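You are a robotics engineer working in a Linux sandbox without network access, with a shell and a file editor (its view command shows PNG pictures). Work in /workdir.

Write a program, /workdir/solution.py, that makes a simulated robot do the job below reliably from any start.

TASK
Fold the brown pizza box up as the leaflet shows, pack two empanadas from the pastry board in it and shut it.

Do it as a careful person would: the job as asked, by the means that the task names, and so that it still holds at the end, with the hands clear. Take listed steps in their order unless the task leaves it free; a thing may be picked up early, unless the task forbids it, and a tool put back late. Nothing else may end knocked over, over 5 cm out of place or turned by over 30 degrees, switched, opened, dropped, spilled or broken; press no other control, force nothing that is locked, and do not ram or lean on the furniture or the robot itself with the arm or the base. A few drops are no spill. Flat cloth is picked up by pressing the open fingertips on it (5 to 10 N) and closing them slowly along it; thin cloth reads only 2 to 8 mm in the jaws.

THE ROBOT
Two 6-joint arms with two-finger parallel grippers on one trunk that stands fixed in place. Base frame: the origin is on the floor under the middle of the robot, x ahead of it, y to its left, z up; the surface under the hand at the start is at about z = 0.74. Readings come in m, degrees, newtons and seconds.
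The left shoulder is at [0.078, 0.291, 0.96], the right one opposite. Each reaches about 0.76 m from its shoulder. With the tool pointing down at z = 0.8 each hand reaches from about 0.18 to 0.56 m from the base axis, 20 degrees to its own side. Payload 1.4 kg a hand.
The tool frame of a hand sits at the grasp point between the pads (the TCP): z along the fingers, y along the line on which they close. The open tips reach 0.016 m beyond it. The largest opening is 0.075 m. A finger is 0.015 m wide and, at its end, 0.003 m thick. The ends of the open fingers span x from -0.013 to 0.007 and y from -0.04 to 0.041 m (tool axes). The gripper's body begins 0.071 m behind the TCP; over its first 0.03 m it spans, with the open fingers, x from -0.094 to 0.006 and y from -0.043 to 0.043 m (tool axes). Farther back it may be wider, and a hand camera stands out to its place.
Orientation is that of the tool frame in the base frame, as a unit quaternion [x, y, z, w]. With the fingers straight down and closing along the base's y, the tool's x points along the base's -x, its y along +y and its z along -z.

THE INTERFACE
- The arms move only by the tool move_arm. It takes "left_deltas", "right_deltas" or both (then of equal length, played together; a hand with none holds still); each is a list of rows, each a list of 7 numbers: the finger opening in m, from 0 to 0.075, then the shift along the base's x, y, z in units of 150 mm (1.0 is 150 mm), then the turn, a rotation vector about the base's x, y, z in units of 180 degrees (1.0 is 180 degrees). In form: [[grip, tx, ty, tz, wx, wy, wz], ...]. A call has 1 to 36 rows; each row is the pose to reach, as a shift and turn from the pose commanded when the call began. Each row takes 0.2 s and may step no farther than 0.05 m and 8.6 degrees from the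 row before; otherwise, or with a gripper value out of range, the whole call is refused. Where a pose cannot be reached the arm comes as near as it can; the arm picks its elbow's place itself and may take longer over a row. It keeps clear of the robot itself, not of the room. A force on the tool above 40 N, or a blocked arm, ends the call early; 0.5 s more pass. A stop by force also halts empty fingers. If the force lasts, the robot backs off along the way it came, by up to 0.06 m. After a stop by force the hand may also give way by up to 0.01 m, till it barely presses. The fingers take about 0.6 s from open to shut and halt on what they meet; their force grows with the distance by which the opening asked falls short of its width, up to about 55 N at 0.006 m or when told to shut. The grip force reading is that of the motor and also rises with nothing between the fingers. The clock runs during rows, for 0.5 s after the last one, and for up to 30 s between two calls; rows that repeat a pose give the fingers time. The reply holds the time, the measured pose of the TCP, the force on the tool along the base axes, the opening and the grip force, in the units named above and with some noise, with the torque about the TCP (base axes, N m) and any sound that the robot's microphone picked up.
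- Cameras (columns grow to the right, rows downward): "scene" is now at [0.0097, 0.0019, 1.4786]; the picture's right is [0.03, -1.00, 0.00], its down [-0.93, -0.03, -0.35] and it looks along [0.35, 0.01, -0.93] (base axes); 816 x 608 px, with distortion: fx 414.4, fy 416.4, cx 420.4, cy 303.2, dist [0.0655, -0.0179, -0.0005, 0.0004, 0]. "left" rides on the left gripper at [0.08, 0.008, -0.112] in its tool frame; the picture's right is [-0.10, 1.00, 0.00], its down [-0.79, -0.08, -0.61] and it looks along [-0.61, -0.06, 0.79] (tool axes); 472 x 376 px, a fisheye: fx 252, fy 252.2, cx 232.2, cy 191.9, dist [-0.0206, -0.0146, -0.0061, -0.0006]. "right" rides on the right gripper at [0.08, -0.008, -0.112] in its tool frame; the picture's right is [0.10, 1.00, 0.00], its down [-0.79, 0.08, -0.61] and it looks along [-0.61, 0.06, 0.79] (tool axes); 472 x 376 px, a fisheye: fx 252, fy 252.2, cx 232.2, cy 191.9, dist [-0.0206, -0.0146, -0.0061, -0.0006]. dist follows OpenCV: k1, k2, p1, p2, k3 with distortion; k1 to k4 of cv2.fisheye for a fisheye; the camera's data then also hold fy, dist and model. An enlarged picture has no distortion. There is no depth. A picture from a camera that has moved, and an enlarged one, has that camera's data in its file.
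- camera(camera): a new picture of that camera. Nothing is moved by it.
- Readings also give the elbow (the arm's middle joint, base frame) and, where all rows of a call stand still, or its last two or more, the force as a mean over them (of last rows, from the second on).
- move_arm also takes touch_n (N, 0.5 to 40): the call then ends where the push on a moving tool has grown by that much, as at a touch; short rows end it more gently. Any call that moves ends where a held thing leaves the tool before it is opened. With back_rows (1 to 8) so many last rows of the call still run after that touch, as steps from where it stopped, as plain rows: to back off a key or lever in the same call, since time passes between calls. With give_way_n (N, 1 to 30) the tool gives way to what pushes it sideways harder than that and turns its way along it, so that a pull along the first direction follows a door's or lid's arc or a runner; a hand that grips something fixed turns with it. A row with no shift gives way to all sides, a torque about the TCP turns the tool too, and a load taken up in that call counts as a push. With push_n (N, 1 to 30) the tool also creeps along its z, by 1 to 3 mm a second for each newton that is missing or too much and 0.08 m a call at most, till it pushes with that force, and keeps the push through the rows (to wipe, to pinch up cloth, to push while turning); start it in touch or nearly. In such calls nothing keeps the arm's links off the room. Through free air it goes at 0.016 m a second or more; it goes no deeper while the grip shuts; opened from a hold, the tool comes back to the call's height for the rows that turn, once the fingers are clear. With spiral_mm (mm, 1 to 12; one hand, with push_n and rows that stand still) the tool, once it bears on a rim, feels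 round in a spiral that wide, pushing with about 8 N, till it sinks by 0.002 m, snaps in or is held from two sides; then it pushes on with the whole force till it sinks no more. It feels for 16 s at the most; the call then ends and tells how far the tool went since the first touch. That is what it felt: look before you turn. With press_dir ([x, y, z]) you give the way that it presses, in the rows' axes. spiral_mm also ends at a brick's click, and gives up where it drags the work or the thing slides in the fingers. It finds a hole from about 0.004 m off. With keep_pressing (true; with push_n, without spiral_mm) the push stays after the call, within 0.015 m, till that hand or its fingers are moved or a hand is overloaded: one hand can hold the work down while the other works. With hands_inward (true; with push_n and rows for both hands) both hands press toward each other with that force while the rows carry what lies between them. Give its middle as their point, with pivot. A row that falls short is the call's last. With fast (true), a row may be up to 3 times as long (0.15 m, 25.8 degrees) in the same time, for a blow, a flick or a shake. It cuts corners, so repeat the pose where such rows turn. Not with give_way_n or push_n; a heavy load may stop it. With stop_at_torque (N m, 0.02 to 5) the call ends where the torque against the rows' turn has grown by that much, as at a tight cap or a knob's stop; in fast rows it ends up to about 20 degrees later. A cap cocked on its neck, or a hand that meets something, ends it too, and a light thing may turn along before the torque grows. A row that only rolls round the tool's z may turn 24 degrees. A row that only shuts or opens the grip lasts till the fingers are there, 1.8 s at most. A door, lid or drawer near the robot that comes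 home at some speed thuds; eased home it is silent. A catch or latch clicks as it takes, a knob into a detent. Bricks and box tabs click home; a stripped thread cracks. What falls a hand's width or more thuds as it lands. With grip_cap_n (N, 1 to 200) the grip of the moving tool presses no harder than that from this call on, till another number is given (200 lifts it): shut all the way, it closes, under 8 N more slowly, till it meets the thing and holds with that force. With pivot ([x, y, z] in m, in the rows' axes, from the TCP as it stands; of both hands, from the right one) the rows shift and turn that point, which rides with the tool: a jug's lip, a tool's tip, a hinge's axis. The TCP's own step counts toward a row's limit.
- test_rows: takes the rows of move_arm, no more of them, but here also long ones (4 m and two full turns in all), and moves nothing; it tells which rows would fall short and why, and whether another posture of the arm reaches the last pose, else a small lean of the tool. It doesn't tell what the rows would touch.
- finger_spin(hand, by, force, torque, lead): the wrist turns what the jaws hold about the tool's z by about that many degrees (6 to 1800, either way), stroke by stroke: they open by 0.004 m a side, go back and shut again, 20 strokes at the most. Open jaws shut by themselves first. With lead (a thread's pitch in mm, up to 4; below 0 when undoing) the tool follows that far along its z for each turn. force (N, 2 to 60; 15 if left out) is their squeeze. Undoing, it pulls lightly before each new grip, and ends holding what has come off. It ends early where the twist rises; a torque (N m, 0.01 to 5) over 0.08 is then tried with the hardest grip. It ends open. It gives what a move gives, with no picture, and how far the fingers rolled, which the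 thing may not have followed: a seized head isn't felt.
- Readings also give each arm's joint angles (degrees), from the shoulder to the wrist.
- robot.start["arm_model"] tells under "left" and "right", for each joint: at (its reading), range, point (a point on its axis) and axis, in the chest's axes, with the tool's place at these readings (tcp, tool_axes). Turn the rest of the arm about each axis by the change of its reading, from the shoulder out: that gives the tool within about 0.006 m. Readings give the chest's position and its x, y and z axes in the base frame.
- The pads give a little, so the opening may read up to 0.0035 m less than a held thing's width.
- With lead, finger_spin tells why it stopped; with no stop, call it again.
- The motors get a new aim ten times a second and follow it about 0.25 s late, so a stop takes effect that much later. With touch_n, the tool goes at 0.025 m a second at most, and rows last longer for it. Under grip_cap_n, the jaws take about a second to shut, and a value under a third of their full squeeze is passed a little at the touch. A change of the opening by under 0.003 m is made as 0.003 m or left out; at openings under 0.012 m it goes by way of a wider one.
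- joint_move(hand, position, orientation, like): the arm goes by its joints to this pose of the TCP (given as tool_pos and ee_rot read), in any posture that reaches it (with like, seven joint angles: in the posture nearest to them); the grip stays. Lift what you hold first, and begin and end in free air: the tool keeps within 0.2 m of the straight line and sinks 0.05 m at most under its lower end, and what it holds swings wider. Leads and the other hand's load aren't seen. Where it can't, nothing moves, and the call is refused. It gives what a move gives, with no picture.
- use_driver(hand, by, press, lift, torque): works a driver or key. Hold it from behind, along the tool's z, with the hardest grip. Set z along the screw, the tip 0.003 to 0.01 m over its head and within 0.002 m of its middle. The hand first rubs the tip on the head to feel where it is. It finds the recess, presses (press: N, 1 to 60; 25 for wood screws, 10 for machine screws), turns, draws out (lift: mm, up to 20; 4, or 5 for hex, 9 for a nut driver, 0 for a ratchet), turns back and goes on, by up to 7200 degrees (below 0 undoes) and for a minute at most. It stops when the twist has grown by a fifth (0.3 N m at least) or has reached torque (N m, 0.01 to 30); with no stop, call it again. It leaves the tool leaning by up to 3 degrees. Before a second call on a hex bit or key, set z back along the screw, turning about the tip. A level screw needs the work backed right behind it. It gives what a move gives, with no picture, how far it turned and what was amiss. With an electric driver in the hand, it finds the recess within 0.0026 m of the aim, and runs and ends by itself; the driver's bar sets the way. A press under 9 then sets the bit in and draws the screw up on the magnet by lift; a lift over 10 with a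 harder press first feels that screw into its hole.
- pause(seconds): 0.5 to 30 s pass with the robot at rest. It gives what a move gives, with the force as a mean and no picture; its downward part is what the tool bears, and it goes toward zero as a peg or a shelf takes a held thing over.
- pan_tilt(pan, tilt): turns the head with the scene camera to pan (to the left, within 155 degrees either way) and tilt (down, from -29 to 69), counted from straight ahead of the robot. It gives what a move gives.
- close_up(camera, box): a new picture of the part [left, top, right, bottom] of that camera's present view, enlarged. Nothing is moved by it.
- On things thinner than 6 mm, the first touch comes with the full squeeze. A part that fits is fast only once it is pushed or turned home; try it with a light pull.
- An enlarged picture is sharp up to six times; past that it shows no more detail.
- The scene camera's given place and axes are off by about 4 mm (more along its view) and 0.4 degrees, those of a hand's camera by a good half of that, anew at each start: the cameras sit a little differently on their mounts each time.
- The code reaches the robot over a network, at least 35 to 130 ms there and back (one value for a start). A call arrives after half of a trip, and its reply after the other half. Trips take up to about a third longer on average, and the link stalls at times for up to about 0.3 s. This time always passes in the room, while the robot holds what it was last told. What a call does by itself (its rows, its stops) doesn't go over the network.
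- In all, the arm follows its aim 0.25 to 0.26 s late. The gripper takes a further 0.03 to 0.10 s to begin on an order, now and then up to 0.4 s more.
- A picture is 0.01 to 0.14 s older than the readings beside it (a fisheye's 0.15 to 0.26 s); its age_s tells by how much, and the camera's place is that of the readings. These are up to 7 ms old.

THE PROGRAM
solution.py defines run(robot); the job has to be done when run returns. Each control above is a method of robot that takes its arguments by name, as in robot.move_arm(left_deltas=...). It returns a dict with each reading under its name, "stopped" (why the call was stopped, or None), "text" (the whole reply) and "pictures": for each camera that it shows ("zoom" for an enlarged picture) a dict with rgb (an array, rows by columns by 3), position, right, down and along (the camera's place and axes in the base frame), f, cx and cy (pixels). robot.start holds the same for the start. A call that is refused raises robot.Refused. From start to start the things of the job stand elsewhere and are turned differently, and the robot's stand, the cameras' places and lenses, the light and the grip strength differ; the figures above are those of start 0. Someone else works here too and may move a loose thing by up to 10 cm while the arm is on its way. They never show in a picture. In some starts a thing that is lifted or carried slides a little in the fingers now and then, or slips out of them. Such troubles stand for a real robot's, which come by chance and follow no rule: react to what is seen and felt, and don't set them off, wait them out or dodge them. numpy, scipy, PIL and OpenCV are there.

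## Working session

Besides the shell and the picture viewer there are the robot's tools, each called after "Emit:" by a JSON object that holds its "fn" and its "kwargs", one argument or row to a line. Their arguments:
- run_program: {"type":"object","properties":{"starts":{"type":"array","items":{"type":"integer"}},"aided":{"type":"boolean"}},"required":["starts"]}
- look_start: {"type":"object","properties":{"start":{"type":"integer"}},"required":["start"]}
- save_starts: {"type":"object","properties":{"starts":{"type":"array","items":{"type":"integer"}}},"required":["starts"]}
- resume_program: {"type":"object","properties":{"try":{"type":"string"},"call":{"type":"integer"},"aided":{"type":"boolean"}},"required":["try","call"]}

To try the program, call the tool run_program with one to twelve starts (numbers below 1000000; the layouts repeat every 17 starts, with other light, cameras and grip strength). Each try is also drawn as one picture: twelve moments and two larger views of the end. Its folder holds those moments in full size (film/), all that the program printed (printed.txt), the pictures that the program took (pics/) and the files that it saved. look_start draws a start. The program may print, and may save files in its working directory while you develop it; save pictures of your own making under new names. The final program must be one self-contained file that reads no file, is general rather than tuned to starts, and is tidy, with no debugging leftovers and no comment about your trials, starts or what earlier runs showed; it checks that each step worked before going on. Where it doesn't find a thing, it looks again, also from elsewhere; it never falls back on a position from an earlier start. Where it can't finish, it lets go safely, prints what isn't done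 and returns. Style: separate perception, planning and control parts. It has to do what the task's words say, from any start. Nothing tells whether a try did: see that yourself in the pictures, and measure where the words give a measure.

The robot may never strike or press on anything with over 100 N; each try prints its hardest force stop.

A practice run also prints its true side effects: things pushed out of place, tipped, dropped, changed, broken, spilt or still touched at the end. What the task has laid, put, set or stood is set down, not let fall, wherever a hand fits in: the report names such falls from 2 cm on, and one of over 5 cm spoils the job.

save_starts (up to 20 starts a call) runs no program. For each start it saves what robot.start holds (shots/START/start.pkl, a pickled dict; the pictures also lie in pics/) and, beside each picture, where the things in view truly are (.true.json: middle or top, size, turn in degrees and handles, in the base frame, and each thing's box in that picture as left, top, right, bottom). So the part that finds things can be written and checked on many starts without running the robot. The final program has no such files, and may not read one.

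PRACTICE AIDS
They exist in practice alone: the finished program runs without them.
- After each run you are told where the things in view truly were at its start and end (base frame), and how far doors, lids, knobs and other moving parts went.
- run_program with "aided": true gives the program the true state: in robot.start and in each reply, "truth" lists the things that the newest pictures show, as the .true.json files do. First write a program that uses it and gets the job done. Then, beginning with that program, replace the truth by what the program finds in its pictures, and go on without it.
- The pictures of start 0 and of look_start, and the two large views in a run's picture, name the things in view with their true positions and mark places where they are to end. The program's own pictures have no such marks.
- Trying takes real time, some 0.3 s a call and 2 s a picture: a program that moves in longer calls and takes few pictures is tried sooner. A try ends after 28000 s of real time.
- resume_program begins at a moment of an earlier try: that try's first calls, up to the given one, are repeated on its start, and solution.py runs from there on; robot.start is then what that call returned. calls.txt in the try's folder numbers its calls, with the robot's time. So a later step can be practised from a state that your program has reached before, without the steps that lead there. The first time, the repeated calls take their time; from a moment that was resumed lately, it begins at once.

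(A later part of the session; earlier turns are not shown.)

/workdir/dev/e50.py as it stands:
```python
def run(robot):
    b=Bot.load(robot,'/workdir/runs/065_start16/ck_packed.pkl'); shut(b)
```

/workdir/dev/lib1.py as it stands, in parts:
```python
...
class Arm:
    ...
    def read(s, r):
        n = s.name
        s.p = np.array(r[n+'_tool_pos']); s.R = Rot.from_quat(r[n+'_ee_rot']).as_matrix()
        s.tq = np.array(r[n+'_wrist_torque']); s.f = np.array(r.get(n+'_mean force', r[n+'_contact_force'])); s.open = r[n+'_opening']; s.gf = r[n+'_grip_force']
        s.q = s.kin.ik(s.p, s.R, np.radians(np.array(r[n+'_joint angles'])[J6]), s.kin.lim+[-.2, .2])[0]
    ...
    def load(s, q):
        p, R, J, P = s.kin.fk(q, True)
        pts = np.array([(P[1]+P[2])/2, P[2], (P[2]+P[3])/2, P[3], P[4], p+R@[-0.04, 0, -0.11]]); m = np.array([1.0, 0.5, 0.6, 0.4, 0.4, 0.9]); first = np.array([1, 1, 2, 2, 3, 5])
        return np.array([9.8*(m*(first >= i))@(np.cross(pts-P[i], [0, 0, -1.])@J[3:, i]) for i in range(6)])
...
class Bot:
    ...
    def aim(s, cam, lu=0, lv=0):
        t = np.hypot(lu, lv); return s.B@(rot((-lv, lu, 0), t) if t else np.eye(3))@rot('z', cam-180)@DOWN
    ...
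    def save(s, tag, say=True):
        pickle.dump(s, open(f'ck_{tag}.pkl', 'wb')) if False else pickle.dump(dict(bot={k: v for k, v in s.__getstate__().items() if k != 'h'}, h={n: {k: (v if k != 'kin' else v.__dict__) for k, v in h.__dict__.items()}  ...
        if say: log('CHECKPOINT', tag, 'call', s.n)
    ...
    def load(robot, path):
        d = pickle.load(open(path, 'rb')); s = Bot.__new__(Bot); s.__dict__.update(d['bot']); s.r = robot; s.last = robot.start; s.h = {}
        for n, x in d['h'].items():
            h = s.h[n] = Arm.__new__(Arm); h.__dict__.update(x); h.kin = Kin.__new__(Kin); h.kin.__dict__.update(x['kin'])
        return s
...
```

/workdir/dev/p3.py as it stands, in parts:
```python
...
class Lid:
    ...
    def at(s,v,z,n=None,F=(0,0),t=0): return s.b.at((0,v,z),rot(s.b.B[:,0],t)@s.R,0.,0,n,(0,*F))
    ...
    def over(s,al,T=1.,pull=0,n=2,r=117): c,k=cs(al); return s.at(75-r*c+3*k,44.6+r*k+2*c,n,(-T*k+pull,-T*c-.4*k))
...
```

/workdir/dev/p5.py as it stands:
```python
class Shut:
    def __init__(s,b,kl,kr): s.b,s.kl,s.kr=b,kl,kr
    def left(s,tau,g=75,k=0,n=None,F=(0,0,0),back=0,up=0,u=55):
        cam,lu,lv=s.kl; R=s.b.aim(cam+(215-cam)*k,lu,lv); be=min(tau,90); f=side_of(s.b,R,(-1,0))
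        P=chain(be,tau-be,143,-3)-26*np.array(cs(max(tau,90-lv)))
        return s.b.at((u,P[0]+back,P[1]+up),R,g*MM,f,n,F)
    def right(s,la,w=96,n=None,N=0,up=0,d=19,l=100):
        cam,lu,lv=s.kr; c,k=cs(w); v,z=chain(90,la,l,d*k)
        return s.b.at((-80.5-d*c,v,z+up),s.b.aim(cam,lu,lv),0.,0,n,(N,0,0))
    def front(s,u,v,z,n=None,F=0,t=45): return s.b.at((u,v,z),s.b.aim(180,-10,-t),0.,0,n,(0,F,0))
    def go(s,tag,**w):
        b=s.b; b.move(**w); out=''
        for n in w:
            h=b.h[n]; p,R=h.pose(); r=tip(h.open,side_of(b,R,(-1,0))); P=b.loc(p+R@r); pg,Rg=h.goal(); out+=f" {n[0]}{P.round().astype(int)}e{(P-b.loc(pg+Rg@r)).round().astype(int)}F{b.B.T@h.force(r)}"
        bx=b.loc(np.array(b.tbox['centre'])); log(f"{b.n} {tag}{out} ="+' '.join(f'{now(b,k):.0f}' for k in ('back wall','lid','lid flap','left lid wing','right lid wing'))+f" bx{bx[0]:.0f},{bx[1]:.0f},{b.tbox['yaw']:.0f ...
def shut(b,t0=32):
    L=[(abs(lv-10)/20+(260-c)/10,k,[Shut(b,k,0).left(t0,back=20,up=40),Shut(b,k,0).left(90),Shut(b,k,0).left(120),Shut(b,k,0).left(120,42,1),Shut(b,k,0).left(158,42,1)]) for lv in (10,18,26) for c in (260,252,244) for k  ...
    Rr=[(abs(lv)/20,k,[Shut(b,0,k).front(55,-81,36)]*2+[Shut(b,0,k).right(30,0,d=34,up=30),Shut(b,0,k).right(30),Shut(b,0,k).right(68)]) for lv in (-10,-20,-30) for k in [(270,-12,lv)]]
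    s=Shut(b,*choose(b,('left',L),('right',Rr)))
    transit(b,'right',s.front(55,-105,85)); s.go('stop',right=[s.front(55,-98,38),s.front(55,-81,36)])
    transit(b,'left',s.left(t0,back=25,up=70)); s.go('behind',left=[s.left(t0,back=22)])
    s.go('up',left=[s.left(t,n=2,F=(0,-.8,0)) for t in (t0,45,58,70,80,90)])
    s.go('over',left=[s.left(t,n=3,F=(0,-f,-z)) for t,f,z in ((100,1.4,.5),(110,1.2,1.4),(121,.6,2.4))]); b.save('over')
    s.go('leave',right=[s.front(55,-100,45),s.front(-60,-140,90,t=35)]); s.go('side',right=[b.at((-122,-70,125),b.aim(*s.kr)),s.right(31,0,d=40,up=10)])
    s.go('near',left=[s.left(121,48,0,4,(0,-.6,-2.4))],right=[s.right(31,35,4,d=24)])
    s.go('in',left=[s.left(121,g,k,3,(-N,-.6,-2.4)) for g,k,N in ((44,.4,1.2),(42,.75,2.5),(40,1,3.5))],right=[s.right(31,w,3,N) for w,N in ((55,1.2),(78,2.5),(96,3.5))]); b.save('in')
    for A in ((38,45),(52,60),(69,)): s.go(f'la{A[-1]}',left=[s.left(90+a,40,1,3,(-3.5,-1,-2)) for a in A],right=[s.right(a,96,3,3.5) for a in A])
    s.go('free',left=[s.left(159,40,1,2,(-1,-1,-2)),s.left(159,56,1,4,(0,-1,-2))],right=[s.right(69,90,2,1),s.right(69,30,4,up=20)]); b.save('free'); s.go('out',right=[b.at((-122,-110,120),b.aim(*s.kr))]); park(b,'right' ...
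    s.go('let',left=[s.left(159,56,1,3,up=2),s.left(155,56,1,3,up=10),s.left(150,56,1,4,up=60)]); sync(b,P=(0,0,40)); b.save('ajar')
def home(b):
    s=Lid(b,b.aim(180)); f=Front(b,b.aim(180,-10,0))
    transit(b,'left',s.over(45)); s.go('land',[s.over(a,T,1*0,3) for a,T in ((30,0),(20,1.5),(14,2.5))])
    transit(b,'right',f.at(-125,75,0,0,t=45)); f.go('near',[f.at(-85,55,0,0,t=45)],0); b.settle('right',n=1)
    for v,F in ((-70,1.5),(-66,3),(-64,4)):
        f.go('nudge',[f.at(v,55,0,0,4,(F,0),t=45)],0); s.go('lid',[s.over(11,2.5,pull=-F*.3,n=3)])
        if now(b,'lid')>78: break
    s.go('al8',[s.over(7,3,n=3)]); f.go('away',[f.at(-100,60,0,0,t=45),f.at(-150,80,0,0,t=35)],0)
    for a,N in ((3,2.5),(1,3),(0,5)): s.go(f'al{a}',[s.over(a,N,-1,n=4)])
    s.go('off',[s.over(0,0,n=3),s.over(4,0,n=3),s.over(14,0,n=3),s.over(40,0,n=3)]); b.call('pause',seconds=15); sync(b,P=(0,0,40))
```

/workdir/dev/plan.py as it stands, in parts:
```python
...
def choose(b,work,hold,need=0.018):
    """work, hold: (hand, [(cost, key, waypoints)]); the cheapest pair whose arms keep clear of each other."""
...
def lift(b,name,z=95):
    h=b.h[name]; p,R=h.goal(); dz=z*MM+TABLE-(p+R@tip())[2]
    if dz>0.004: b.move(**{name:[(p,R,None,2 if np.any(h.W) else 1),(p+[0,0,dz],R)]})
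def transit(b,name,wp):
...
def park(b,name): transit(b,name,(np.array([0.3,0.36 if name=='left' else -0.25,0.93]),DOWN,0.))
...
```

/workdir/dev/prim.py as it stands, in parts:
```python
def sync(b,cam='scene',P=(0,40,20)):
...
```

```bash
cd /workdir; cat runs/067*/log.txt | cut -c1-220
```

```text
267 sync [394. 130. 740.] -8.0 LBE=87.0 LLW=26.3 LS=89.5 LF=26.7 RBE=86.8 RLW=5.1 |[0 0 2]-8,0
274 down A-32,-0.8 B44,-1.9 o75/1 =26 bx0
275 shut A-25,-3.5 B38,-0.5 o62/10 =35 bx0
276  83 t25 g49 A-39,0.3 B1,17.4 o44/0 =87 bx0
277 off A-32,74.7 B43,74.9 o75/0 =42 bx3
278 sync [391. 130. 740.] -7.0 LBE=87.0 LLW=41.7 LS=89.5 LF=26.7 RBE=86.8 RLW=5.1 RS=89.0 |[0 0 2]-7,0
279 sync [391. 130. 740.] -7.0 LBE=87.0 LLW=41.7 LS=89.5 LF=26.7 RBE=86.8 RLW=5.1 RS=89.0 |[0 0 2]-7,0
282 sync [391. 130. 740.] -7.0 LBE=87.0 LLW=41.7 LS=89.5 LF=26.7 RBE=86.8 RLW=5.1 RS=89.0 |[0 0 2]-7,0
287 down A-43,-3.3 B30,-9.0 o74/0 =5 bx0
288 shut A-31,-0.2 B32,-1.2 o63/5 =9 bx1
289  50 t25 g58 A-30,-1.8 B12,17.2 o46/2 =52 bx-2
290 rel A-22,9.1 B52,20.8 o75/0 =25 bx-5
292 sync [386. 127. 740.] -6.0 LBE=87.0 LLW=41.6 LF=26.7 RBE=86.7 RLW=24.6 RS=89.0 |[0 0 2]-6,0
299 down A-36,-0.1 B39,-2.2 o75/0 =25 bx0
300 shut A-35,0.7 B28,1.1 o63/9 =30 bx0
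301  80 t25 g50 A-34,-1.6 B6,15.9 o44/0 =77 bx0
302 off A-32,74.8 B42,74.8 o74/0 =36 bx0
303 sync [386. 126. 740.] -6.0 LBE=86.9 LLW=41.6 LS=89.5 LF=26.7 RBE=86.7 RLW=36.2 RS=89.0 |[0 0 2]-6,0
310 down A-40,0.0 B35,-2.2 o74/0 =36 bx0
311 shut A-41,0.6 B18,0.4 o60/4 =52 bx0
312  96 t22 g42 A-41,-1.6 B-7,11.2 o37/0 =111 bx0
313 off A-35,73.6 B40,72.9 o75/0 =55 bx0
314 sync [386. 126. 740.] -6.0 LBE=86.9 LLW=41.6 LS=89.5 LF=26.7 RBE=86.7 RLW=55.3 RS=89.0 |[0 0 2]-6,0
315 sync [386. 126. 740.] -6.0 LBE=86.9 LLW=41.6 LS=89.5 LF=26.7 RBE=86.7 RLW=55.3 RS=89.0 |[0 0 2]-6,0
320 down A-35,0.6 B39,-0.9 o74/0 =27 bx0
321 shut A-34,1.5 B34,3.1 o67/8 =33 bx1
322  94 t25 g48 A-40,0.2 B0,17.9 o44/0 =95 bx0
323  176 t5 g18 A-37,0.5 B-21,2.3 o17/0 =172 bx0
324 ease A-23,22.3 B11,25.4 o34/0 =90 bx-9
325 off A-23,75.6 B10,78.6 o34/0 =90 bx-9
326 sync [385. 117. 740.] -5.0 LBE=86.9 LLW=41.6 LF=90.5 RBE=86.7 RLW=55.3 RS=89.0 |[0 0 2]-5,0
CHECKPOINT wings call 326
choose 68 ((-1, 90), (0, -15, 180, 0, -35)) 2
332 down 224,16 F1.1,-4.2 o44/0 =0.0 0.0 90.4 41.6 55.3 bx0,0,0
333 in 222,13 F1.1,-3.5 o14/3 =0.0 -0.0 90.4 45.2 55.3 bx0,0,0
334 shut 221,18 F1.9,-7.2 o9/7 =-0.0 -0.0 90.4 59.4 55.3 bx0,0,0
335 up34 188,90 F-1.6,5.0 o4/7 =26.1 4.1 90.4 79.9 55.3 bx0,0,1
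336 up70 109,136 F-1.2,2.4 o5/9 =61.5 5.4 90.4 73.6 55.3 bx0,0,0
337 up96 51,137 F-2.7,-0.3 o5/9 =82.9 5.9 90.4 70.9 55.3 bx0,0,0
STOP stopped in row 10 (left hand): the held thing left the tool; the commanded pose is now the measured one []
339 back 160,116 F0.0,-0.0 o0/36 =31.7 0.1 90.4 43.2 55.3 bx0,-1,0
340 open 162,114 F-0.3,0.6 o44/0 =31.7 0.1 90.4 43.2 55.3 bx0,-1,0
341 off 163,192 F-0.6,1.6 o44/0 =31.7 0.1 90.4 43.2 55.3 bx0,-1,0
344 sync [384. 116. 740.] -5.0 BW=31.6 FW=89.3 IW=91.3 LBE=87.6 LFE=89.5 LLW=43.2 LS=89.5 LF=90.4 RBE=87.4 RS=89.0 WT=87.8 |[0 0 1]-5,0
CHECKPOINT raised call 344
346 down -73,16 F0.1,1.3 o34/0 =89.3 87.8 91.3 90 89 90 -1
347 shut -74,14 F-0.1,2.2 o9/24 =89.6 87.9 92.8 90 89 90 -1
348 tow -72,15 F-0.0,1.9 o9/23 =89.4 87.8 92.8 90 89 90 -1
349 open -75,74 F-0.2,2.2 o34/0 =89.3 86.6 92.4 90 89 90 -1
350 sync [385.  84. 740.] 5.0 BW=30.9 FW=89.3 IW=92.4 LBE=87.5 LFE=89.5 LLW=43.1 LS=89.5 LF=90.4 RBE=87.3 RS=89.0 WT=86.6 |[0 0 1]5,0
360 grip 0.044 3.7
361 lifted 0.044 3.5
[([0.411, -0.135, 0.829], 129.0, 0), ([0.333, -0.188, 0.769], 117.0, 0)]
368 set 0.0528 0.0
[(array([32.6,  5.3, 18. ]), 94.0, 0), (array([ -74.4, -266.8,   29. ]), 117.0, 0)]
378 grip 0.0448 3.3
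379 lifted 0.0448 3.3
[([0.417, 0.092, 0.758], 94.0, 0), ([0.332, -0.188, 0.828], 117.0, 0)]
386 set 0.0536 0.0
[(array([32.6,  5.3, 18. ]), 94.0, 0), (array([-34.1,  -0.2,  18. ]), 94.0, 0)]
391 sync [385.  84. 740.] 5.0 BW=30.7 LBE=87.5 LFE=89.5 LLW=43.1 LF=90.4 RBE=87.3 RLW=55.2 WT=86.6 |[0 0 1]5,0
CHECKPOINT packed call 391
choose 49 ((260, 4, 10), (270, -12, -10)) 2
393 stop r[ 54 -80  34]e[-1  1 -2]F[0.5 0.  0.6] =31 -0 90 43 -1 bx1,3,6
395 behind l[ 55 253  73]e[ 0 -1  1]F[ 0.  -0.1 -0.1] =31 -0 90 -1 55 bx1,3,6
396 up l[ 54  78 160]e[-1 -1 -1]F[-0.2 -0.4  0.9] =87 8 90 -1 55 bx1,3,6
397 over l[ 50  19 140]e[-5  0 -6]F[ 0.5  0.4 -0.2] =91 34 90 -1 55 bx1,3,6
CHECKPOINT over call 397
398 leave r[ -62 -139   87]e[-2  1 -3]F[ 0.1 -1.2  1.9] =91 34 90 -1 55 bx1,3,6
399 side r[-124   27  139]e[-4  2 -1]F[-0.5 -0.6  0.4] =91 34 90 43 55 bx2,3,6
400 near l[ 55  17 142]e[ 0 -2 -5]F[ 0.1  0.4 -0.5] r[-103   12  119]e[-3 -1 -5]F[-0.4 -0.4  1.6] =91 34 90 43 55 bx4,2,5
401 in l[ 32  20 140]e[-24   1  -6]F[-0.2  0.4  0.9] r[-65  14 125]e[13  5  4]F[ 1.3 -1.3  0.6] =91 30 90 44 55 bx7,-30,-2
CHECKPOINT in call 401
402 la45 l[ 31  -4 127]e[-24   0  -2]F[-0.2 -0.4 -0.3] r[-63  -1 106]e[16  7  4]F[ 0.4 -1.2  1. ] =91 40 90 43 55 bx10,-42,-2
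403 la60 l[ 30 -24 106]e[-25   0   0]F[-0.1 -0.6 -1.4] r[-62  -7  85]e[16 12  6]F[ 0.4 -1.4  0.6] =91 54 90 39 40 bx12,-45,-2
404 la69 l[ 30 -34  92]e[-25  -2   2]F[-0.3 -0.4 -2. ] r[-62  -8  74]e[17 15 11]F[ 0.8 -1.3 -0.9] =91 62 90 24 25 bx13,-46,-2
405 free l[ 46 -35  87]e[-9 -4 -2]F[ 1.  -0.2 -0.7] r[-97 -18  91]e[ 0  2 -1]F[-1.1 -0.4  0.6] =91 64 90 23 23 bx31,-59,-4
CHECKPOINT free call 405
406 out r[-124 -111  116]e[-2 -1 -4]F[-0.9 -0.3  2.2] =91 64 90 23 23 bx31,-59,-4
408 let l[ 58 -23 164]e[ 4  0 -1]F[-0.8  0.   0.3] =70 44 90 33 40 bx31,-59,-4
409 sync [421.  28. 740.] -4.0 BW=69.8 FW=89.3 IW=92.5 LBE=87.7 LLW=33.0 LS=88.8 lid=43.5 LF=90.4 RBE=87.7 RLW=40.2 RS=88.8 WT=86.5 |[0 0 1]-4,0
CHECKPOINT ajar call 409
411 land -40,75 F-0.2,-2.1 o0/42 =74.3 93.7 91.1 3.4 3.3 bx-15,14,0
413 near -83,53 F-0.6,1.1 o0/15 =89.3 86.5 92.5 89 89 90 -1
415 nudge -65,58 F-0.1,0.4 o0/16 =89.3 86.5 92.5 89 89 90 -1
416 lid -42,67 F-0.5,-1.5 o0/42 =-1.0 96.2 91.1 -5.7 -5.7 bx-15,14,0
417 al8 -43,61 F-0.2,-2.7 o0/42 =-1.0 97.7 91.1 -13.0 -13.1 bx-15,14,0
418 away -152,76 F-0.4,0.9 o0/15 =89.3 86.5 92.5 89 89 90 -1
419 al3 -45,58 F-1.2,-3.9 o0/42 =-1.0 97.6 91.1 -16.3 -16.5 bx-15,14,0
420 al1 -46,53 F-0.9,-4.0 o0/43 =-1.0 98.4 91.1 -22.1 -22.3 bx-15,14,0
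421 al0 -47,48 F-0.7,-5.1 o0/43 =-1.0 98.8 91.1 -26.8 -27.1 bx-15,14,0
422 off -12,121 F-0.2,-0.2 o0/43 =-1.0 82.7 90.6 -5.1 -6.3 bx-15,15,0
424 sync [407.  44. 740.] 3.0 FW=89.3 IW=92.5 LFE=89.5 LLW=-5.1 LS=89.5 lid=81.9 LF=90.6 RBE=87.6 RLW=-6.3 RS=89.5 WT=86.5 |[0 0 1]3,0
```

View /workdir/runs/067_start16/film.png

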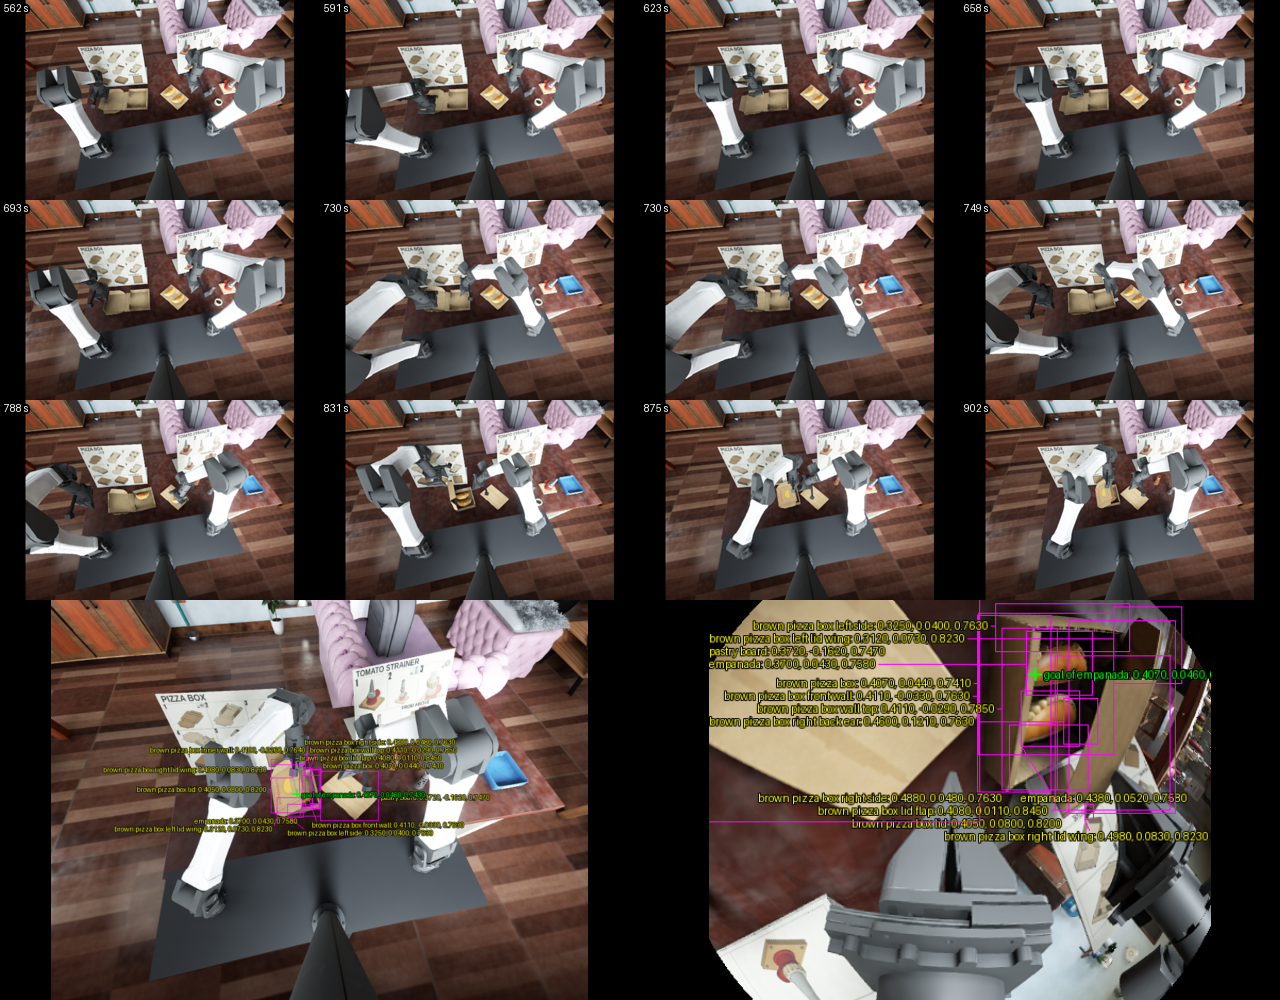

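```bash
cd /workdir; cat runs/063*/log.txt | cut -c1-200; echo; cat runs/066*/log.txt | cut -c1-200; grep -n "HALF" dev/flat.py | head -3; cat dev/flat.py; cat dev/cal1.py
```

```text
454 land -28,75 F-1.9,-2.5 o0/42 =90.6 74.9 91.6 90.6 89.3 bx-1,1,0
455 near -84,57 F-0.6,-0.5 o0/0 =89.3 86.8 92.3 90 89 -1 -1
457 nudge -71,57 F1.0,-0.3 o0/0 =89.3 86.8 92.3 90 89 -1 -1
458 lid -28,75 F-2.4,-3.9 o0/42 =90.6 74.9 91.7 90.6 89.3 bx-1,1,0
459 nudge -71,56 F3.5,-1.6 o0/0 =89.3 86.8 92.3 90 89 -1 -1
460 lid -28,75 F-2.7,-3.9 o0/42 =90.6 74.9 91.9 90.6 89.3 bx-1,1,0
461 nudge -66,56 F3.1,-0.2 o0/0 =89.3 86.7 92.3 90 89 -1 -1
462 lid -29,68 F-2.7,-1.3 o0/42 =88.8 81.2 108.7 90.6 89.3 bx-1,2,0
464 al8 -30,63 F-2.0,-3.2 o0/42 =88.5 83.2 108.7 90.6 89.3 bx-1,2,0
465 away -150,80 F-0.5,0.1 o0/0 =89.3 86.7 92.3 90 89 -1 -1
CHECKPOINT in call 465
466 al2 -36,48 F-1.3,-1.2 o0/42 =90.6 89.6 94.0 90.6 89.3 bx-1,2,0
468 press3 -36,43 F-1.2,-1.8 o0/43 =90.6 91.9 94.0 90.6 89.3 bx-1,2,0
469 press6 -35,42 F-1.1,-4.6 o0/42 =90.6 92.1 94.0 90.6 89.3 bx-1,2,0
470 press10 -35,41 F-1.0,-8.3 o0/42 =90.6 92.1 94.0 90.6 89.3 bx-1,2,0
471 press16 -35,41 F-0.7,-13.9 o0/43 =90.6 92.2 94.0 90.6 89.3 bx-1,2,0
473 off -18,105 F-1.5,-0.3 o0/43 =82.9 67.8 94.0 90.6 89.3 bx-1,2,0
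476 sync [369.  48. 740.] -1.0 BW=82.9 FW=89.3 IW=92.3 LFE=89.5 LLW=90.6 LS=89.5 lid=67.8 LF=94.0 RLW=89.3 RS=89.4 WT=86.7 |[0 0 1]-1,0
CHECKPOINT shut call 476

choose 50 ((215, 4, 10), (270, -12, -10)) 2
410 stop r[ 53 -83  33]e[-2 -2 -3]F[-0.1 -0.2  0.2] =34 -0 38 66 -1 bx0,2,14
412 behind l[ 64 254  73]e[0 0 1]F[-0.1  0.  -0.3] =29 -1 38 66 30 bx0,2,14
413 up l[ 66  77 163]e[ 2 -3  1]F[-0.5 -0.4 -0.3] =87 6 47 66 30 bx0,0,14
414 over l[ 64  21 144]e[ 0  2 -2]F[ 0.1 -1.4 -1.3] =91 30 47 66 30 bx0,1,14
CHECKPOINT over call 415
416 leave r[ -60 -141   90]e[ 0 -1  0]F[ 0.2 -0.  -0.5] =-1 30 47 66 30 bx0,0,14
417 side r[-121   25  141]e[0 0 1]F[ 0.3 -0.2 -0.2] =-1 30 47 66 30 bx1,-0,14
419 in l[ 54  18 146]e[-2  0 -1]F[-3.6 -1.  -1.2] r[-75  11 124]e[3 2 3]F[ 3.8  0.  -1. ] =90 25 47 83 23 bx5,-14,12
CHECKPOINT in call 420
421 la45 l[ 54  -4 131]e[-2  1  2]F[-3.3 -1.7 -2.7] r[-75  -9 105]e[ 3 -1  4]F[ 3.7  0.4 -1.1] =91 38 47 85 14 bx5,-14,12
422 la60 l[ 54 -26 108]e[-2 -2  3]F[-3.3 -1.5 -2.7] r[-73 -20  80]e[ 6 -1  2]F[ 3.1  0.2 -0. ] =91 54 47 92 6 bx5,-14,12
423 la68 l[ 54 -33  96]e[-2 -2  5]F[-3.4 -1.5 -3.2] r[-73 -23  68]e[6 0 4]F[ 3.4  0.3 -0.9] =91 62 47 92 18 bx5,-14,12
425 free l[ 52 -29  88]e[-4  2 -3]F[ 0.7 -1.4 -1.3] r[-97 -19  93]e[0 1 0]F[ 0.  -0.1 -0. ] =-1 65 47 87 18 bx6,-15,12
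CHECKPOINT free call 425
427 la78 l[ 51 -34  69]e[-5  3 -2]F[ 0.5 -1.  -1.8] =91 76 47 87 6 bx6,-15,12
428 la86 l[ 51 -37  56]e[-5  3  1]F[ 0.5 -1.4 -2.9] =91 85 44 87 -8 bx6,-15,12
429 la91 l[ 51 -37  54]e[-5  4  8]F[ 0.3 -2.2 -5.6] =91 86 31 87 -11 bx6,-15,12
430 la91 l[ 51 -36  51]e[-4  4  6]F[ 0.1 -1.9 -7.9] =91 87 19 87 -13 bx6,-15,12
431 off l[ 58 -42  99]e[ 2 -2  3]F[-0.5 -0.1 -0.6] =84 71 36 87 -0 bx6,-15,12
433 sync [400.  60. 740.] 12.0 BW=83.6 FW=89.3 IW=91.9 LBE=89.0 LLW=87.0 LS=89.5 lid=70.5 LF=36.0 RBE=89.0 RS=88.8 WT=87.2 |[0 0 1]12,0
1:HALF = [(0,-167.6),(27.1,-167.6),(29.2,-170.6),(60.4,-170.6),(62.3,-167.6),(75.9,-167.6),(79,-119.7),(83,-119.7),None,(84.3,-120),(84.3,-129.2),(112.6,-129.2),(122.4,-109.5),(122.4,-73.6),(124.7,-73.6),(124.7,73.6),(122.4,73.6),(122.4,103.4),(112.6,123.2),(84.3,123.2),None,(84.5,127.3),(91.3,131.3),(98.5,139.3),(105.5,149.8),(112,164.2),(112,241.5),(77.3,254.8),(77.3,262.5),(72.3,262.5),(60.4,296.3),(0,296.3)]
4:    for i,(a,b) in enumerate(zip(HALF[:-1],HALF[1:])):
HALF = [(0,-167.6),(27.1,-167.6),(29.2,-170.6),(60.4,-170.6),(62.3,-167.6),(75.9,-167.6),(79,-119.7),(83,-119.7),None,(84.3,-120),(84.3,-129.2),(112.6,-129.2),(122.4,-109.5),(122.4,-73.6),(124.7,-73.6),(124.7,73.6),(122.4,73.6),(122.4,103.4),(112.6,123.2),(84.3,123.2),None,(84.5,127.3),(91.3,131.3),(98.5,139.3),(105.5,149.8),(112,164.2),(112,241.5),(77.3,254.8),(77.3,262.5),(72.3,262.5),(60.4,296.3),(0,296.3)]
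def outline_samples(step=4.):
    P,N,E=[],[],[]
    for i,(a,b) in enumerate(zip(HALF[:-1],HALF[1:])):
        if a is None or b is None: continue
        a,b=np.array(a,float),np.array(b,float); L=np.linalg.norm(b-a)
        if L<7: continue
        t=(b-a)/L; n=np.array([t[1],-t[0]]); k=max(1,int((L-4)/step))
        for d in 2+(L-4)*(np.arange(k)+.5)/k:
            for s in (1,-1):
                p=a+t*d; P.append([s*p[0]/1000,p[1]/1000,0.0]); N.append([s*n[0],n[1],0]); E.append(i)
    return np.array(P),np.array(N),np.array(E)
def card_image(rgb):
    f=rgb.astype(np.float32)
    return np.sqrt(f[...,1]+4)
def sample(img,x,y): return cv2.remap(img,x.astype(np.float32),y.astype(np.float32),cv2.INTER_LINEAR,borderMode=cv2.BORDER_REPLICATE)
def find_edges(img,cam,P,N,reach):
    uv=np.stack(project(cam,P),1); e=1e-3
    t=np.stack(project(cam,P+e*np.cross([0,0,1.],N)),1)-uv; t/=np.linalg.norm(t,axis=1)[:,None]
    n=np.stack([t[:,1],-t[:,0]],1); n*=np.sign(((np.stack(project(cam,P+e*N),1)-uv)*n).sum(1))[:,None]
    s=np.arange(-reach-1,reach+1.01,.5)
    prof=sum(sample(img,uv[:,:1]+n[:,:1]*s+k*t[:,:1],uv[:,1:]+n[:,1:]*s+k*t[:,1:]) for k in (-1,0,1))/3
    g=prof[:,:-4]-prof[:,4:]; s=s[2:-2]
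    j=np.clip(np.argmax(g*(1-0.3*np.abs(s)/reach),1),1,len(s)-2); i=np.arange(len(j))
    a,b,c=g[i,j-1],g[i,j],g[i,j+1]; off=np.clip(0.5*(a-c)/np.minimum(a-2*b+c,-1e-6),-1,1)
    d=s[j]+0.5*off; H,W=img.shape
    ok=(b>0.8)&(uv[:,0]>4)&(uv[:,1]>4)&(uv[:,0]<W-5)&(uv[:,1]<H-5)&((P-cam['position'])@np.asarray(cam['along'])>0.02)
    return uv+n*d[:,None],n,ok,b
def fit_pose(rgb,cam,R,c,dof=6,reaches=(20,12,8,4,3,2),mask=None):
    """Pose (R,c) of the blank's top face in the frame of cam's given data."""
    img=cv2.GaussianBlur(card_image(rgb),(0,0),0.7); P0,N0,E=outline_samples()
    idx=[0,1,5] if dof==3 else list(range(6))
    for reach in reaches:
        q,n,ok,b=find_edges(img,cam,P0@R.T+c,N0@R.T,reach)
        if mask is not None: ok&=sample(mask.astype(np.float32),q[:,:1],q[:,1:])[:,0]<0.01
        for it in range(4):
            P=P0@R.T+c; res=((q-np.stack(project(cam,P),1))*n).sum(1); J=[]
            for k in idx:
                d=np.eye(3)[k] if k<3 else np.cross(np.eye(3)[k-3],P-c)
                J.append(((np.stack(project(cam,P+1e-5*d),1)-np.stack(project(cam,P),1))*n).sum(1)/1e-5)
            J=np.array(J).T; w=ok/(1+(res/max(0.4,reach/(3+2*it)))**2)**2
            x=np.zeros(6); x[idx]=np.linalg.solve((J.T*w)@J+np.eye(len(idx))*10,(J.T*w)@res)
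            c=c+x[:3]; R=Rot.from_rotvec(x[3:]).as_matrix()@R
    inl=ok&(np.abs(res)<1)
    return R,c,dict(n=int(inl.sum()),rms=float(np.sqrt(np.mean(res[inl]**2))),res=res,inl=inl,E=E,P=P,J=J)
def coarse(rgb,cam,R,c):
    img=cv2.GaussianBlur(card_image(rgb),(0,0),1.5); P0,N0,E=outline_samples(8); best=(-1e9,)
    o=np.asarray(cam['position']); P=P0@R.T+c; N=N0@R.T
    ui=np.stack(project(cam,P-0.004*N),1); uo=np.stack(project(cam,P+0.004*N),1); m=np.array([cam['cx'],cam['cy']])
    for a in np.arange(-8,8.1,2):
        M=rot('z',a)[:2,:2]
        for dx in range(-32,33,3):
            dy=np.arange(-32,33,3)[:,None]; A=(ui-m)@M.T+m; B=(uo-m)@M.T+m
            s=np.clip(sample(img,A[:,0]+dx+0*dy,A[:,1]+dy)-sample(img,B[:,0]+dx+0*dy,B[:,1]+dy),-1,2).sum(1)
            if s.max()>best[0]: best=(s.max(),a,dx,dy[s.argmax(),0])
    _,a,dx,dy=best
    Q=rexp(np.array(cam['along'])*np.radians(a)+np.array(cam['down'])*dx/cam['f']-np.array(cam['right'])*dy/cam['f'])
    return Q@R,o+Q@(c-o)
def observe(b,name):
    h=b.h[name]; cam=b.look(name); c0=b.W(0,0,3); R0=b.B
    R,c=coarse(cam['rgb'],cam,R0,c0); R,c,i=fit_pose(cam['rgb'],cam,R,c,6,(8,6,4,3,2))
    Q=R0@R.T; h.obs.append(dict(q=h.q.copy(),side=h.side.copy(),p=c0+Q@(h.p-c),R=Q@h.R,n=i['n']))
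def calibrate(h):
    pri=np.r_[[0.04]*6,[0.002]*3,[0.004]*3]
    def res(x):
        out=[]
        for o in h.obs:
            p,R=h.kin.fk(o['q']+x[:6]-PLAY*o['side']); p=p+R@x[6:9]; R=R@rexp(x[9:12])
            out.append(np.r_[(o['p']-p)*1000,np.degrees(rvec(o['R']@R.T))*3])
        return np.array(out)
    x=least_squares(lambda x:np.r_[res(x).ravel(),0.7*x/pri],np.zeros(12),x_scale=pri).x
    h.qd=h.qd+x[:6]-h.off; h.off=x[:6]; h.mount=x[6:9]
    log(h.name,'off',np.degrees(h.off),'mount',h.mount*1000,'rms',res(x).std(0),[o['n'] for o in h.obs])
PARK={'left':[0.3,0.45,0.95],'right':[0.3,-0.3,0.95]}
def begin(robot):
    b=Bot(robot); T={t['name']:t for t in robot.start['truth']}; t=T['brown pizza box']
    b.c=np.r_[t['centre'][:2],TABLE]; b.B=rot('z',t['yaw'])
    b.move(left=[(PARK['left'],DOWN)],right=[(PARK['right'],DOWN)])
    for name,poses in (('left',[((-20,40,90),90,0,20),((20,20,70),170,-10,0),((-40,0,70),240,0,0),((0,60,80),130,-20,10)]),('right',[((-20,-50,90),140,0,-25),((-10,-30,70),200,-15,-25),((-40,-60,70),290,-10,-20),((-20,-80,80),230,-20,-20)])):
        for uvz,cam,lu,lv in poses:
            b.move(**{name:[b.at(uvz,b.aim(cam,lu,lv),0.075)]}); b.settle(name,n=1); observe(b,name)
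        calibrate(b.h[name]); b.move(**{name:[(b.h[name].goal()[0]+[0,0,0.04],),(PARK[name],DOWN)]})
    return b
```

```bash
cd /workdir; tail -25 runs/062*/log.txt | cut -c1-200; ls runs/063*/pics | tail; ls start0/pics
```

```text
427 grip 0.0428 5.1
428 lifted 0.0428 4.6
[([0.396, 0.041, 0.758], 83.0, 0), ([0.33, -0.188, 0.829], 117.0, 1)]
435 set 0.052 0.6
[(array([26.2, -4.1, 18. ]), 83.0, 0), (array([-35.8,  -5.3,  18. ]), 86.0, 0)]
438 sync [370.  46. 740.] -2.0 BW=31.6 FW=89.3 IW=92.3 LBE=87.5 LFE=89.5 LLW=90.6 LS=89.5 LF=91.7 RBE=87.3 RFE=89.5 RS=89.0 WT=86.8 |[0 0 1]-2,0
CHECKPOINT packed call 438
441 stop -82,37 F0.3,-0.9 o0/0 =89.3 86.8 92.3 90 89 90 90
443 behind 247,93 F-0.5,-1.9 o0/42 =-1.0 -0.5 91.7 90.6 89.3 bx-0,2,0
444 rim62 181,153 F-3.7,-5.4 o0/42 =-1.0 3.2 91.7 90.6 89.3 bx-1,1,0
445 rim90 84,167 F-2.0,-1.2 o0/43 =-1.0 7.7 91.7 90.6 89.3 bx-1,1,0
447 al72 47,157 F-2.0,-0.8 o0/42 =-1.0 15.7 91.7 90.6 89.3 bx-1,1,0
CHECKPOINT over call 448
449 al52 10,138 F-1.6,-0.7 o0/42 =-1.0 37.0 91.7 90.6 89.3 bx-1,1,0
452 al26 -23,97 F-1.1,-1.1 o0/42 =-1.0 63.3 91.7 90.6 89.3 bx-1,1,0
453 al15 -27,75 F-0.2,-0.6 o0/42 =-1.0 74.9 91.6 90.6 89.3 bx-1,1,0
455 al11 -27,75 F-0.6,-3.4 o0/43 =-1.0 74.9 91.6 90.6 89.3 bx-1,1,0
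456 al7 -28,74 F-1.5,-6.3 o0/42 =-1.0 75.0 91.6 90.6 89.3 bx-1,1,0
457 al2 -29,74 F-2.9,-9.9 o0/43 =-1.0 75.0 91.6 90.6 89.3 bx-1,1,0
CHECKPOINT down call 458
459 press4 -28,73 F-3.1,-14.3 o0/42 =-1.0 75.0 91.5 90.6 89.3 bx-1,1,0
460 press8 -28,72 F-2.9,-18.1 o0/42 =-1.0 75.2 91.3 90.6 89.3 bx-1,1,0
461 press14 -25,71 F-3.0,-23.7 o0/42 =-1.0 80.5 84.8 90.6 89.2 bx-1,1,0
463 off -16,104 F-1.4,0.1 o0/42 =-1.0 67.0 85.0 90.6 89.1 bx-1,1,0
CHECKPOINT shut call 464
530_right.json
530_right.png
534_right.json
534_right.png
539_right.json
539_right.png
541_right.json
541_right.png
543_zoom.json
543_zoom.png
000_left.json
000_left.png
000_right.json
000_right.png
000_scene.json
000_scene.png
```

```bash
cd /workdir; python3 - <<'E'
s=open('dev/p5.py').read()
a=s.index('def shut('); b=s.index('def home(')
new='''def shut(b,t0=32):
    L=[(abs(lv-10)/20,k,[Shut(b,k,0).left(t0,68,back=20,up=40),Shut(b,k,0).left(90,68),Shut(b,k,0).left(120,68),Shut(b,k,0).left(120,42),Shut(b,k,0).left(158,42)]) for lv in (10,18,26) for k in [(238,4,lv)]]
    Rr=[(abs(lv)/20,k,[Shut(b,0,k).front(55,-81,36)]*2+[Shut(b,0,k).right(30,0,d=34,up=30),Shut(b,0,k).right(30),Shut(b,0,k).right(68)]) for lv in (-10,-20,-30) for k in [(270,-12,lv)]]
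    s=Shut(b,*choose(b,('left',L),('right',Rr)))
    transit(b,'right',s.front(50,-105,85)); s.go('stop',right=[s.front(50,-98,38),s.front(50,-81,36)])
    transit(b,'left',s.left(t0,68,back=25,up=70)); s.go('behind',left=[s.left(t0,68,back=22)])
    s.go('up',left=[s.left(t,68,n=2,F=(0,-.8,0)) for t in (t0,45,58,70,80,90)])
    s.go('over',left=[s.left(t,68,n=3,F=(0,-f,-z)) for t,f,z in ((100,1.4,.5),(110,1.2,1.4),(120,.6,2.4))]); b.save('over')
    s.go('leave',right=[s.front(50,-100,45),s.front(-60,-140,90,t=35)]); s.go('side',right=[b.at((-122,-70,125),b.aim(*s.kr)),s.right(31,0,d=40,up=10)])
    s.go('near',left=[s.left(120,50,0,4,(0,-.6,-2.4))],right=[s.right(31,42,4,d=25)])
    s.go('in',left=[s.left(120,g,0,3,(-N,-.3,-2.4),u=u) for g,u,N in ((46,50,1.2),(44,46,2.5),(44,42,3.5))],right=[s.right(31,w,3,N,d=22) for w,N in ((60,1.2),(78,2.5),(96,3.5))]); b.save('in')
    for A in ((38,45),(52,60),(69,)): s.go(f'la{A[-1]}',left=[s.left(90+a,44,0,3,(-3.5,-.8,-2),u=42) for a in A],right=[s.right(a,96,3,3.5,d=22 if a<55 else 17) for a in A])
    s.go('free',left=[s.left(159,44,0,2,(-1,-1,-2),u=42),s.left(159,60,0,4,(0,-1,-2),u=42)],right=[s.right(69,90,2,1,d=17),s.right(69,30,4,up=20)]); b.save('free'); s.go('out',right=[b.at((-122,-110,120),b.aim(*s.kr))]); park(b,'right')
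    s.go('let',left=[s.left(159,60,0,3,up=2,u=42),s.left(155,60,0,3,up=10,u=42),s.left(150,60,0,4,up=70,u=42)]); sync(b,P=(0,0,40)); b.save('ajar')
'''
s=s[:a]+new+s[b:]
s=s.replace("back=0,up=0,u=55","back=0,up=0,u=50").replace("s.over(40,0,n=3)]); b.call","s.over(40,0,n=3)]); lift(b,'left',190); b.call")
open('dev/p5.py','w').write(s)
open('dev/e50.py','w').write('''def run(robot):
    b=Bot.load(robot,'/workdir/runs/067_start16/ck_packed.pkl'); shut(b); home(b)
''')
E
bash dev/mk.sh dev/plan.py dev/p2.py dev/p3.py dev/p4.py dev/p5.py dev/e50.py; python3 dev/dry.py 16 2>&1 | tail -20
```

```text
call 416 clear 18 row 3/4
call 417 clear 18 row 0/3
call 418 clear 16 row 3/4
call 419 clear 16 row 0/3
call 420 clear 12 row 2/3
dry ok 37 calls 71 s
```

Emit:
{"fn": "resume_program", "kwargs": {
  "try": "runs/067_start16",
  "call": 391,
  "aided": true
}}

```text
start 16: the program crashed; ended at 892 s after 35 calls; force stops 0; side effects: none; picture: runs/068_start16/film.png
truly, at the start (base frame, m): brown pizza box middle [0.387, 0.152, 0.741], turned -6.0 degrees; empanada middle [0.333, -0.188, 0.769], turned 117.0 degrees; brown pizza box inside top [0.387, 0.153, 0.743], turned -6.0 degrees; empanada middle [0.41, -0.136, 0.769], turned 129.0 degrees; pastry board middle [0.372, -0.162, 0.747], turned 124.0 degrees; brown pizza box left side middle [0.285, 0.163, 0.741], turned to 0.0 degrees (shut 90.0, open 0.0); brown pizza box left front ear middle [0.274, 0.063, 0.741], turned to -0.0 degrees (shut 90.0, open 0.0); brown pizza box front wall middle [0.377, 0.054, 0.741], turned to -0.0 degrees (shut 90.0, open 0.0); brown pizza box wall top middle [0.374, 0.029, 0.741], turned to -0.0 degrees (shut 90.0, open 0.0); brown pizza box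 inner wall middle [0.372, 0.005, 0.741], turned to 0.0 degrees (shut 90.0, open 0.0); brown pizza box left back ear middle [0.295, 0.26, 0.741], turned to 0.0 degrees (shut 90.0, open 0.0); brown pizza box back wall middle [0.398, 0.249, 0.741], turned to -0.0 degrees (shut 90.0, open 0.0); brown pizza box right side middle [0.49, 0.141, 0.741], turned to 0.0 degrees (shut 90.0, open 0.0); brown pizza box right front ear middle [0.479, 0.041, 0.741], turned to -0.0 degrees (shut 90.0, open 0.0); brown pizza box right back ear middle [0.5, 0.238, 0.741], turned to 0.0 degrees (shut 90.0, open 0.0); brown pizza box left lid wing middle [0.315, 0.354, 0.741], turned to 0.0 degrees (shut 90.0, open 0.0)
truly, at the end (base frame, m): brown pizza box middle [0.385, 0.048, 0.741], turned -2.0 degrees; empanada middle [0.418, 0.053, 0.758], turned 88.0 degrees; brown pizza box inside top [0.386, 0.05, 0.743], turned -2.0 degrees; empanada middle [0.351, 0.049, 0.758], turned 87.0 degrees; pastry board middle [0.372, -0.162, 0.747], turned 124.0 degrees; brown pizza box wall top middle [0.382, -0.026, 0.785], turned to 86.5 degrees (shut 90.0, open 0.0); brown pizza box front wall middle [0.382, -0.029, 0.763], turned to 89.3 degrees (shut 90.0, open 0.0); brown pizza box inner wall middle [0.382, -0.022, 0.764], turned to 92.5 degrees (shut 90.0, open 0.0); brown pizza box left front ear middle [0.327, -0.023, 0.764], turned to 89.5 degrees (shut 90.0, open 0.0); brown pizza box right side middle [0.467, 0.044, 0.763], turned to 88.8 degrees (shut 90.0, open 0.0); brown pizza box right back ear middle [0.446, 0.12, 0.763], turned to 87.5 degrees (shut 90.0, open 0.0); brown pizza box left side middle [0.304, 0.051, 0.763], turned to 88.8 degrees (shut 90.0, open 0.0); brown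 pizza box lid middle [0.391, 0.185, 0.837], turned to 21.4 degrees (shut 90.0, open 0.0); brown pizza box right lid wing middle [0.477, 0.17, 0.845], turned to 55.3 degrees (shut 90.0, open 0.0); brown pizza box back wall middle [0.389, 0.14, 0.757], turned to 44.3 degrees (shut 90.0, open 0.0); brown pizza box left back ear middle [0.331, 0.124, 0.763], turned to 87.7 degrees (shut 90.0, open 0.0)
truly, parts that move: brown pizza box left side turns from 90 (shut) to 0 (open) degrees: 0 at the start, 0 to 89.5 on the way, 88.8 at the end; brown pizza box left front ear turns from 90 (shut) to 0 (open) degrees: -0 at the start, -0 to 89.5 on the way, 89.5 at the end; brown pizza box front wall turns from 90 (shut) to 0 (open) degrees: -0 at the start, -0 to 89.6 on the way, 89.3 at the end; brown pizza box wall top turns from 90 (shut) to 0 (open) degrees: -0 at the start, -0 to 87.9 on the way, 86.5 at the end; brown pizza box inner wall turns from 90 (shut) to 0 (open) degrees: 0 at the start, 0 to 92.5 on the way, 92.5 at the end; brown pizza box left back ear turns from 90 (shut) to 0 (open) degrees: 0 at the start, 0 to 92.9 on the way, 87.7 at the end; brown pizza box back wall turns from 90 (shut) to 0 (open) degrees: -0 at the start, -0.1 to 90.7 on the way, 44.3 at the end; brown pizza box right side turns from 90 (shut) to 0 (open) degrees: 0 at the start, 0 to 89 on the way, 88.8 at the end
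Traceback (most recent call last):
  File "solution.py", line 648, in run
    b=Bot.load(robot,'/workdir/runs/067_start16/ck_packed.pkl'); shut(b); home(b)
                                                                          ~~~~^^^
  File "solution.py", line 646, in home
    s.go('off',[s.over(0,0,n=3),s.over(4,0,n=3),s.over(14,0,n=3),s.over(40,0,n=3)]); lift(b,'left',190); b.call('pause',seconds=15); sync(b,P=(0,0,40))
                                                                                     ~~~~^^^^^^^^^^^^^^
  File "solution.py", line 418, in lift
    if dz>0.004: b.move(**{name:[(p,R,None,2 if np.any(h.W) else 1),(p+[0,0,dz],R)]})
                 ~~~~~~^^^^^^^^^^^^^^^^^^^^^^^^^^^^^^^^^^^^^^^^^^^^^^^^^^^^^^^^^^^^^^
  File "solution.py", line 123, in move
    ps = {n: s.h[n].path(x, v, w) for n, x in (('left', left), ('right', right)) if x is not None}
             ~~~~~~~~~~~^^^^^^^^^
  File "solution.py", line 87, in path
    q = s.solve(p+(p1-p)*t, rexp(rv*t)@R, q); out.append((q, g+(g1-g)*t if g1 > -0.5 and g > -0.5 else g1, W+(W1-W)*t))
  File "solution.py", line 75, in solve
    if not ok: raise Unreachable(f'{s.name} {p*1000} {np.degrees(q)}')
               ^^^^^^^^^^^^^^^^^^^^^^^^^^^^^^^^^^^^^^^^^^^^^^^^^^^^^^^
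<run_path>.Unreachable: left [397.5  29.1 935.7] [35.7 49.8 43.5 85.5 90.  31.5]
```

```bash
cd /workdir; cat runs/068*/log.txt | cut -c1-200
```

```text
choose 60 ((238, 4, 10), (270, -12, -10)) 2
393 stop r[ 49 -81  33]e[-1  0 -3]F[ 0.4 -0.1  0.9] =30 -0 90 43 -1 bx1,3,6
395 behind l[ 50 252  73]e[ 0 -1  1]F[-0.1 -0.2 -0.3] =30 -0 90 -1 55 bx1,3,6
396 up l[ 51  77 160]e[ 1 -2 -2]F[-0.3 -0.3  1. ] =87 8 90 -1 55 bx1,3,6
397 over l[ 47  21 141]e[-4  0 -6]F[ 0.5  0.3 -0.1] =91 33 90 43 55 bx1,3,6
CHECKPOINT over call 397
398 leave r[ -63 -138   88]e[-3  2 -2]F[ 0.2 -1.1  1.4] =91 33 90 -1 55 bx1,2,6
399 side r[-125   27  139]e[-4  2 -2]F[-0.4 -0.5  0.4] =91 33 90 43 55 bx1,2,6
400 near l[ 50  20 142]e[ 0  0 -6]F[ 0.2  0.3 -0.5] r[-103   10  117]e[-4 -1 -4]F[-0.5 -0.4  1.4] =91 32 90 44 55 bx1,2,6
401 in l[ 43  17 145]e[ 1 -3 -2]F[-3.6  0.6 -1.2] r[-83  11 117]e[-4  5 -2]F[ 3.4 -1.   0.9] =91 33 90 71 67 bx1,2,6
CHECKPOINT in call 401
402 la45 l[ 42  -5 132]e[ 0 -1  2]F[-3.5 -0.8 -2.8] r[-80  -4 104]e[-2  6  4]F[ 3.8 -0.8 -1.2] =91 43 90 71 68 bx4,-2,5
403 la60 l[ 44 -14 130]e[ 2  9 24]F[ -4.1  -5.  -11.3] r[-82  -4  87]e[-3 15  7]F[ 4.2 -1.6 -1.9] =91 44 90 70 65 bx6,-7,4
404 la69 l[ 48 -36 128]e[ 6 -4 39]F[ -3.9  -4.6 -14.5] r[-79 -14  69]e[0 9 4]F[ 3.9 -1.1 -1. ] =91 44 90 71 63 bx10,-26,0
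405 free l[ 48 -37 123]e[ 6 -6 34]F[ -0.4  -3.6 -12.4] r[-99 -16  91]e[-2  4 -1]F[-0.7 -0.6  0.5] =-1 44 90 70 56 bx8,-32,0
CHECKPOINT free call 405
406 out r[-124 -110  117]e[-2  0 -3]F[-0.7 -0.4  1.9] =91 44 90 69 56 bx8,-32,0
408 let l[ 44 -24 177]e[ 2 -1  1]F[-0.8  0.4 -0.1] =80 34 90 43 55 bx6,-43,-4
409 sync [395.  42. 740.] -4.0 BW=79.8 FW=89.3 IW=92.5 LBE=88.6 LLW=43.3 lid=33.9 LF=90.4 RBE=88.6 RLW=55.4 RS=88.8 WT=86.5 |[0 0 1]-4,0
CHECKPOINT ajar call 409
411 land -39,67 F-0.4,0.1 o0/42 =44.3 21.4 -1.0 -1.0 55.3 bx-10,5,0
413 near -84,53 F-0.8,1.0 o0/16 =89.3 86.5 92.5 89 89 90 -1
415 nudge -63,60 F-0.1,0.6 o0/15 =89.3 86.5 92.5 89 89 90 -1
416 lid -42,60 F-0.6,0.6 o0/42 =44.3 21.4 -1.0 -1.0 55.3 bx-10,5,0
417 nudge -56,62 F-0.2,0.8 o0/16 =89.3 86.5 92.5 89 89 90 -1
418 lid -43,57 F-0.6,1.9 o0/42 =44.3 21.4 -1.0 -1.0 55.3 bx-10,5,0
419 nudge -51,64 F0.2,1.1 o0/16 =89.3 86.5 92.5 89 89 90 -1
420 lid -44,56 F-0.8,2.0 o0/42 =44.3 21.4 -1.0 -1.0 55.3 bx-10,5,0
421 al8 -43,52 F0.2,0.3 o0/42 =44.3 21.4 -1.0 -1.0 55.3 bx-10,5,0
422 away -151,76 F-0.9,1.5 o0/16 =89.3 86.5 92.5 89 89 90 -1
423 al3 -43,42 F-0.8,1.3 o0/42 =44.3 21.4 -1.0 -1.0 55.3 bx-10,5,0
424 al1 -45,39 F-0.5,0.3 o0/42 =44.3 21.4 -1.0 -1.0 55.3 bx-10,5,0
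425 al0 -43,29 F-0.3,1.0 o0/42 =44.3 21.4 -1.0 -1.0 55.3 bx-10,5,0
426 off -12,121 F-0.3,-0.2 o0/42 =44.3 21.4 -1.0 -1.0 55.3 bx-10,5,0
```

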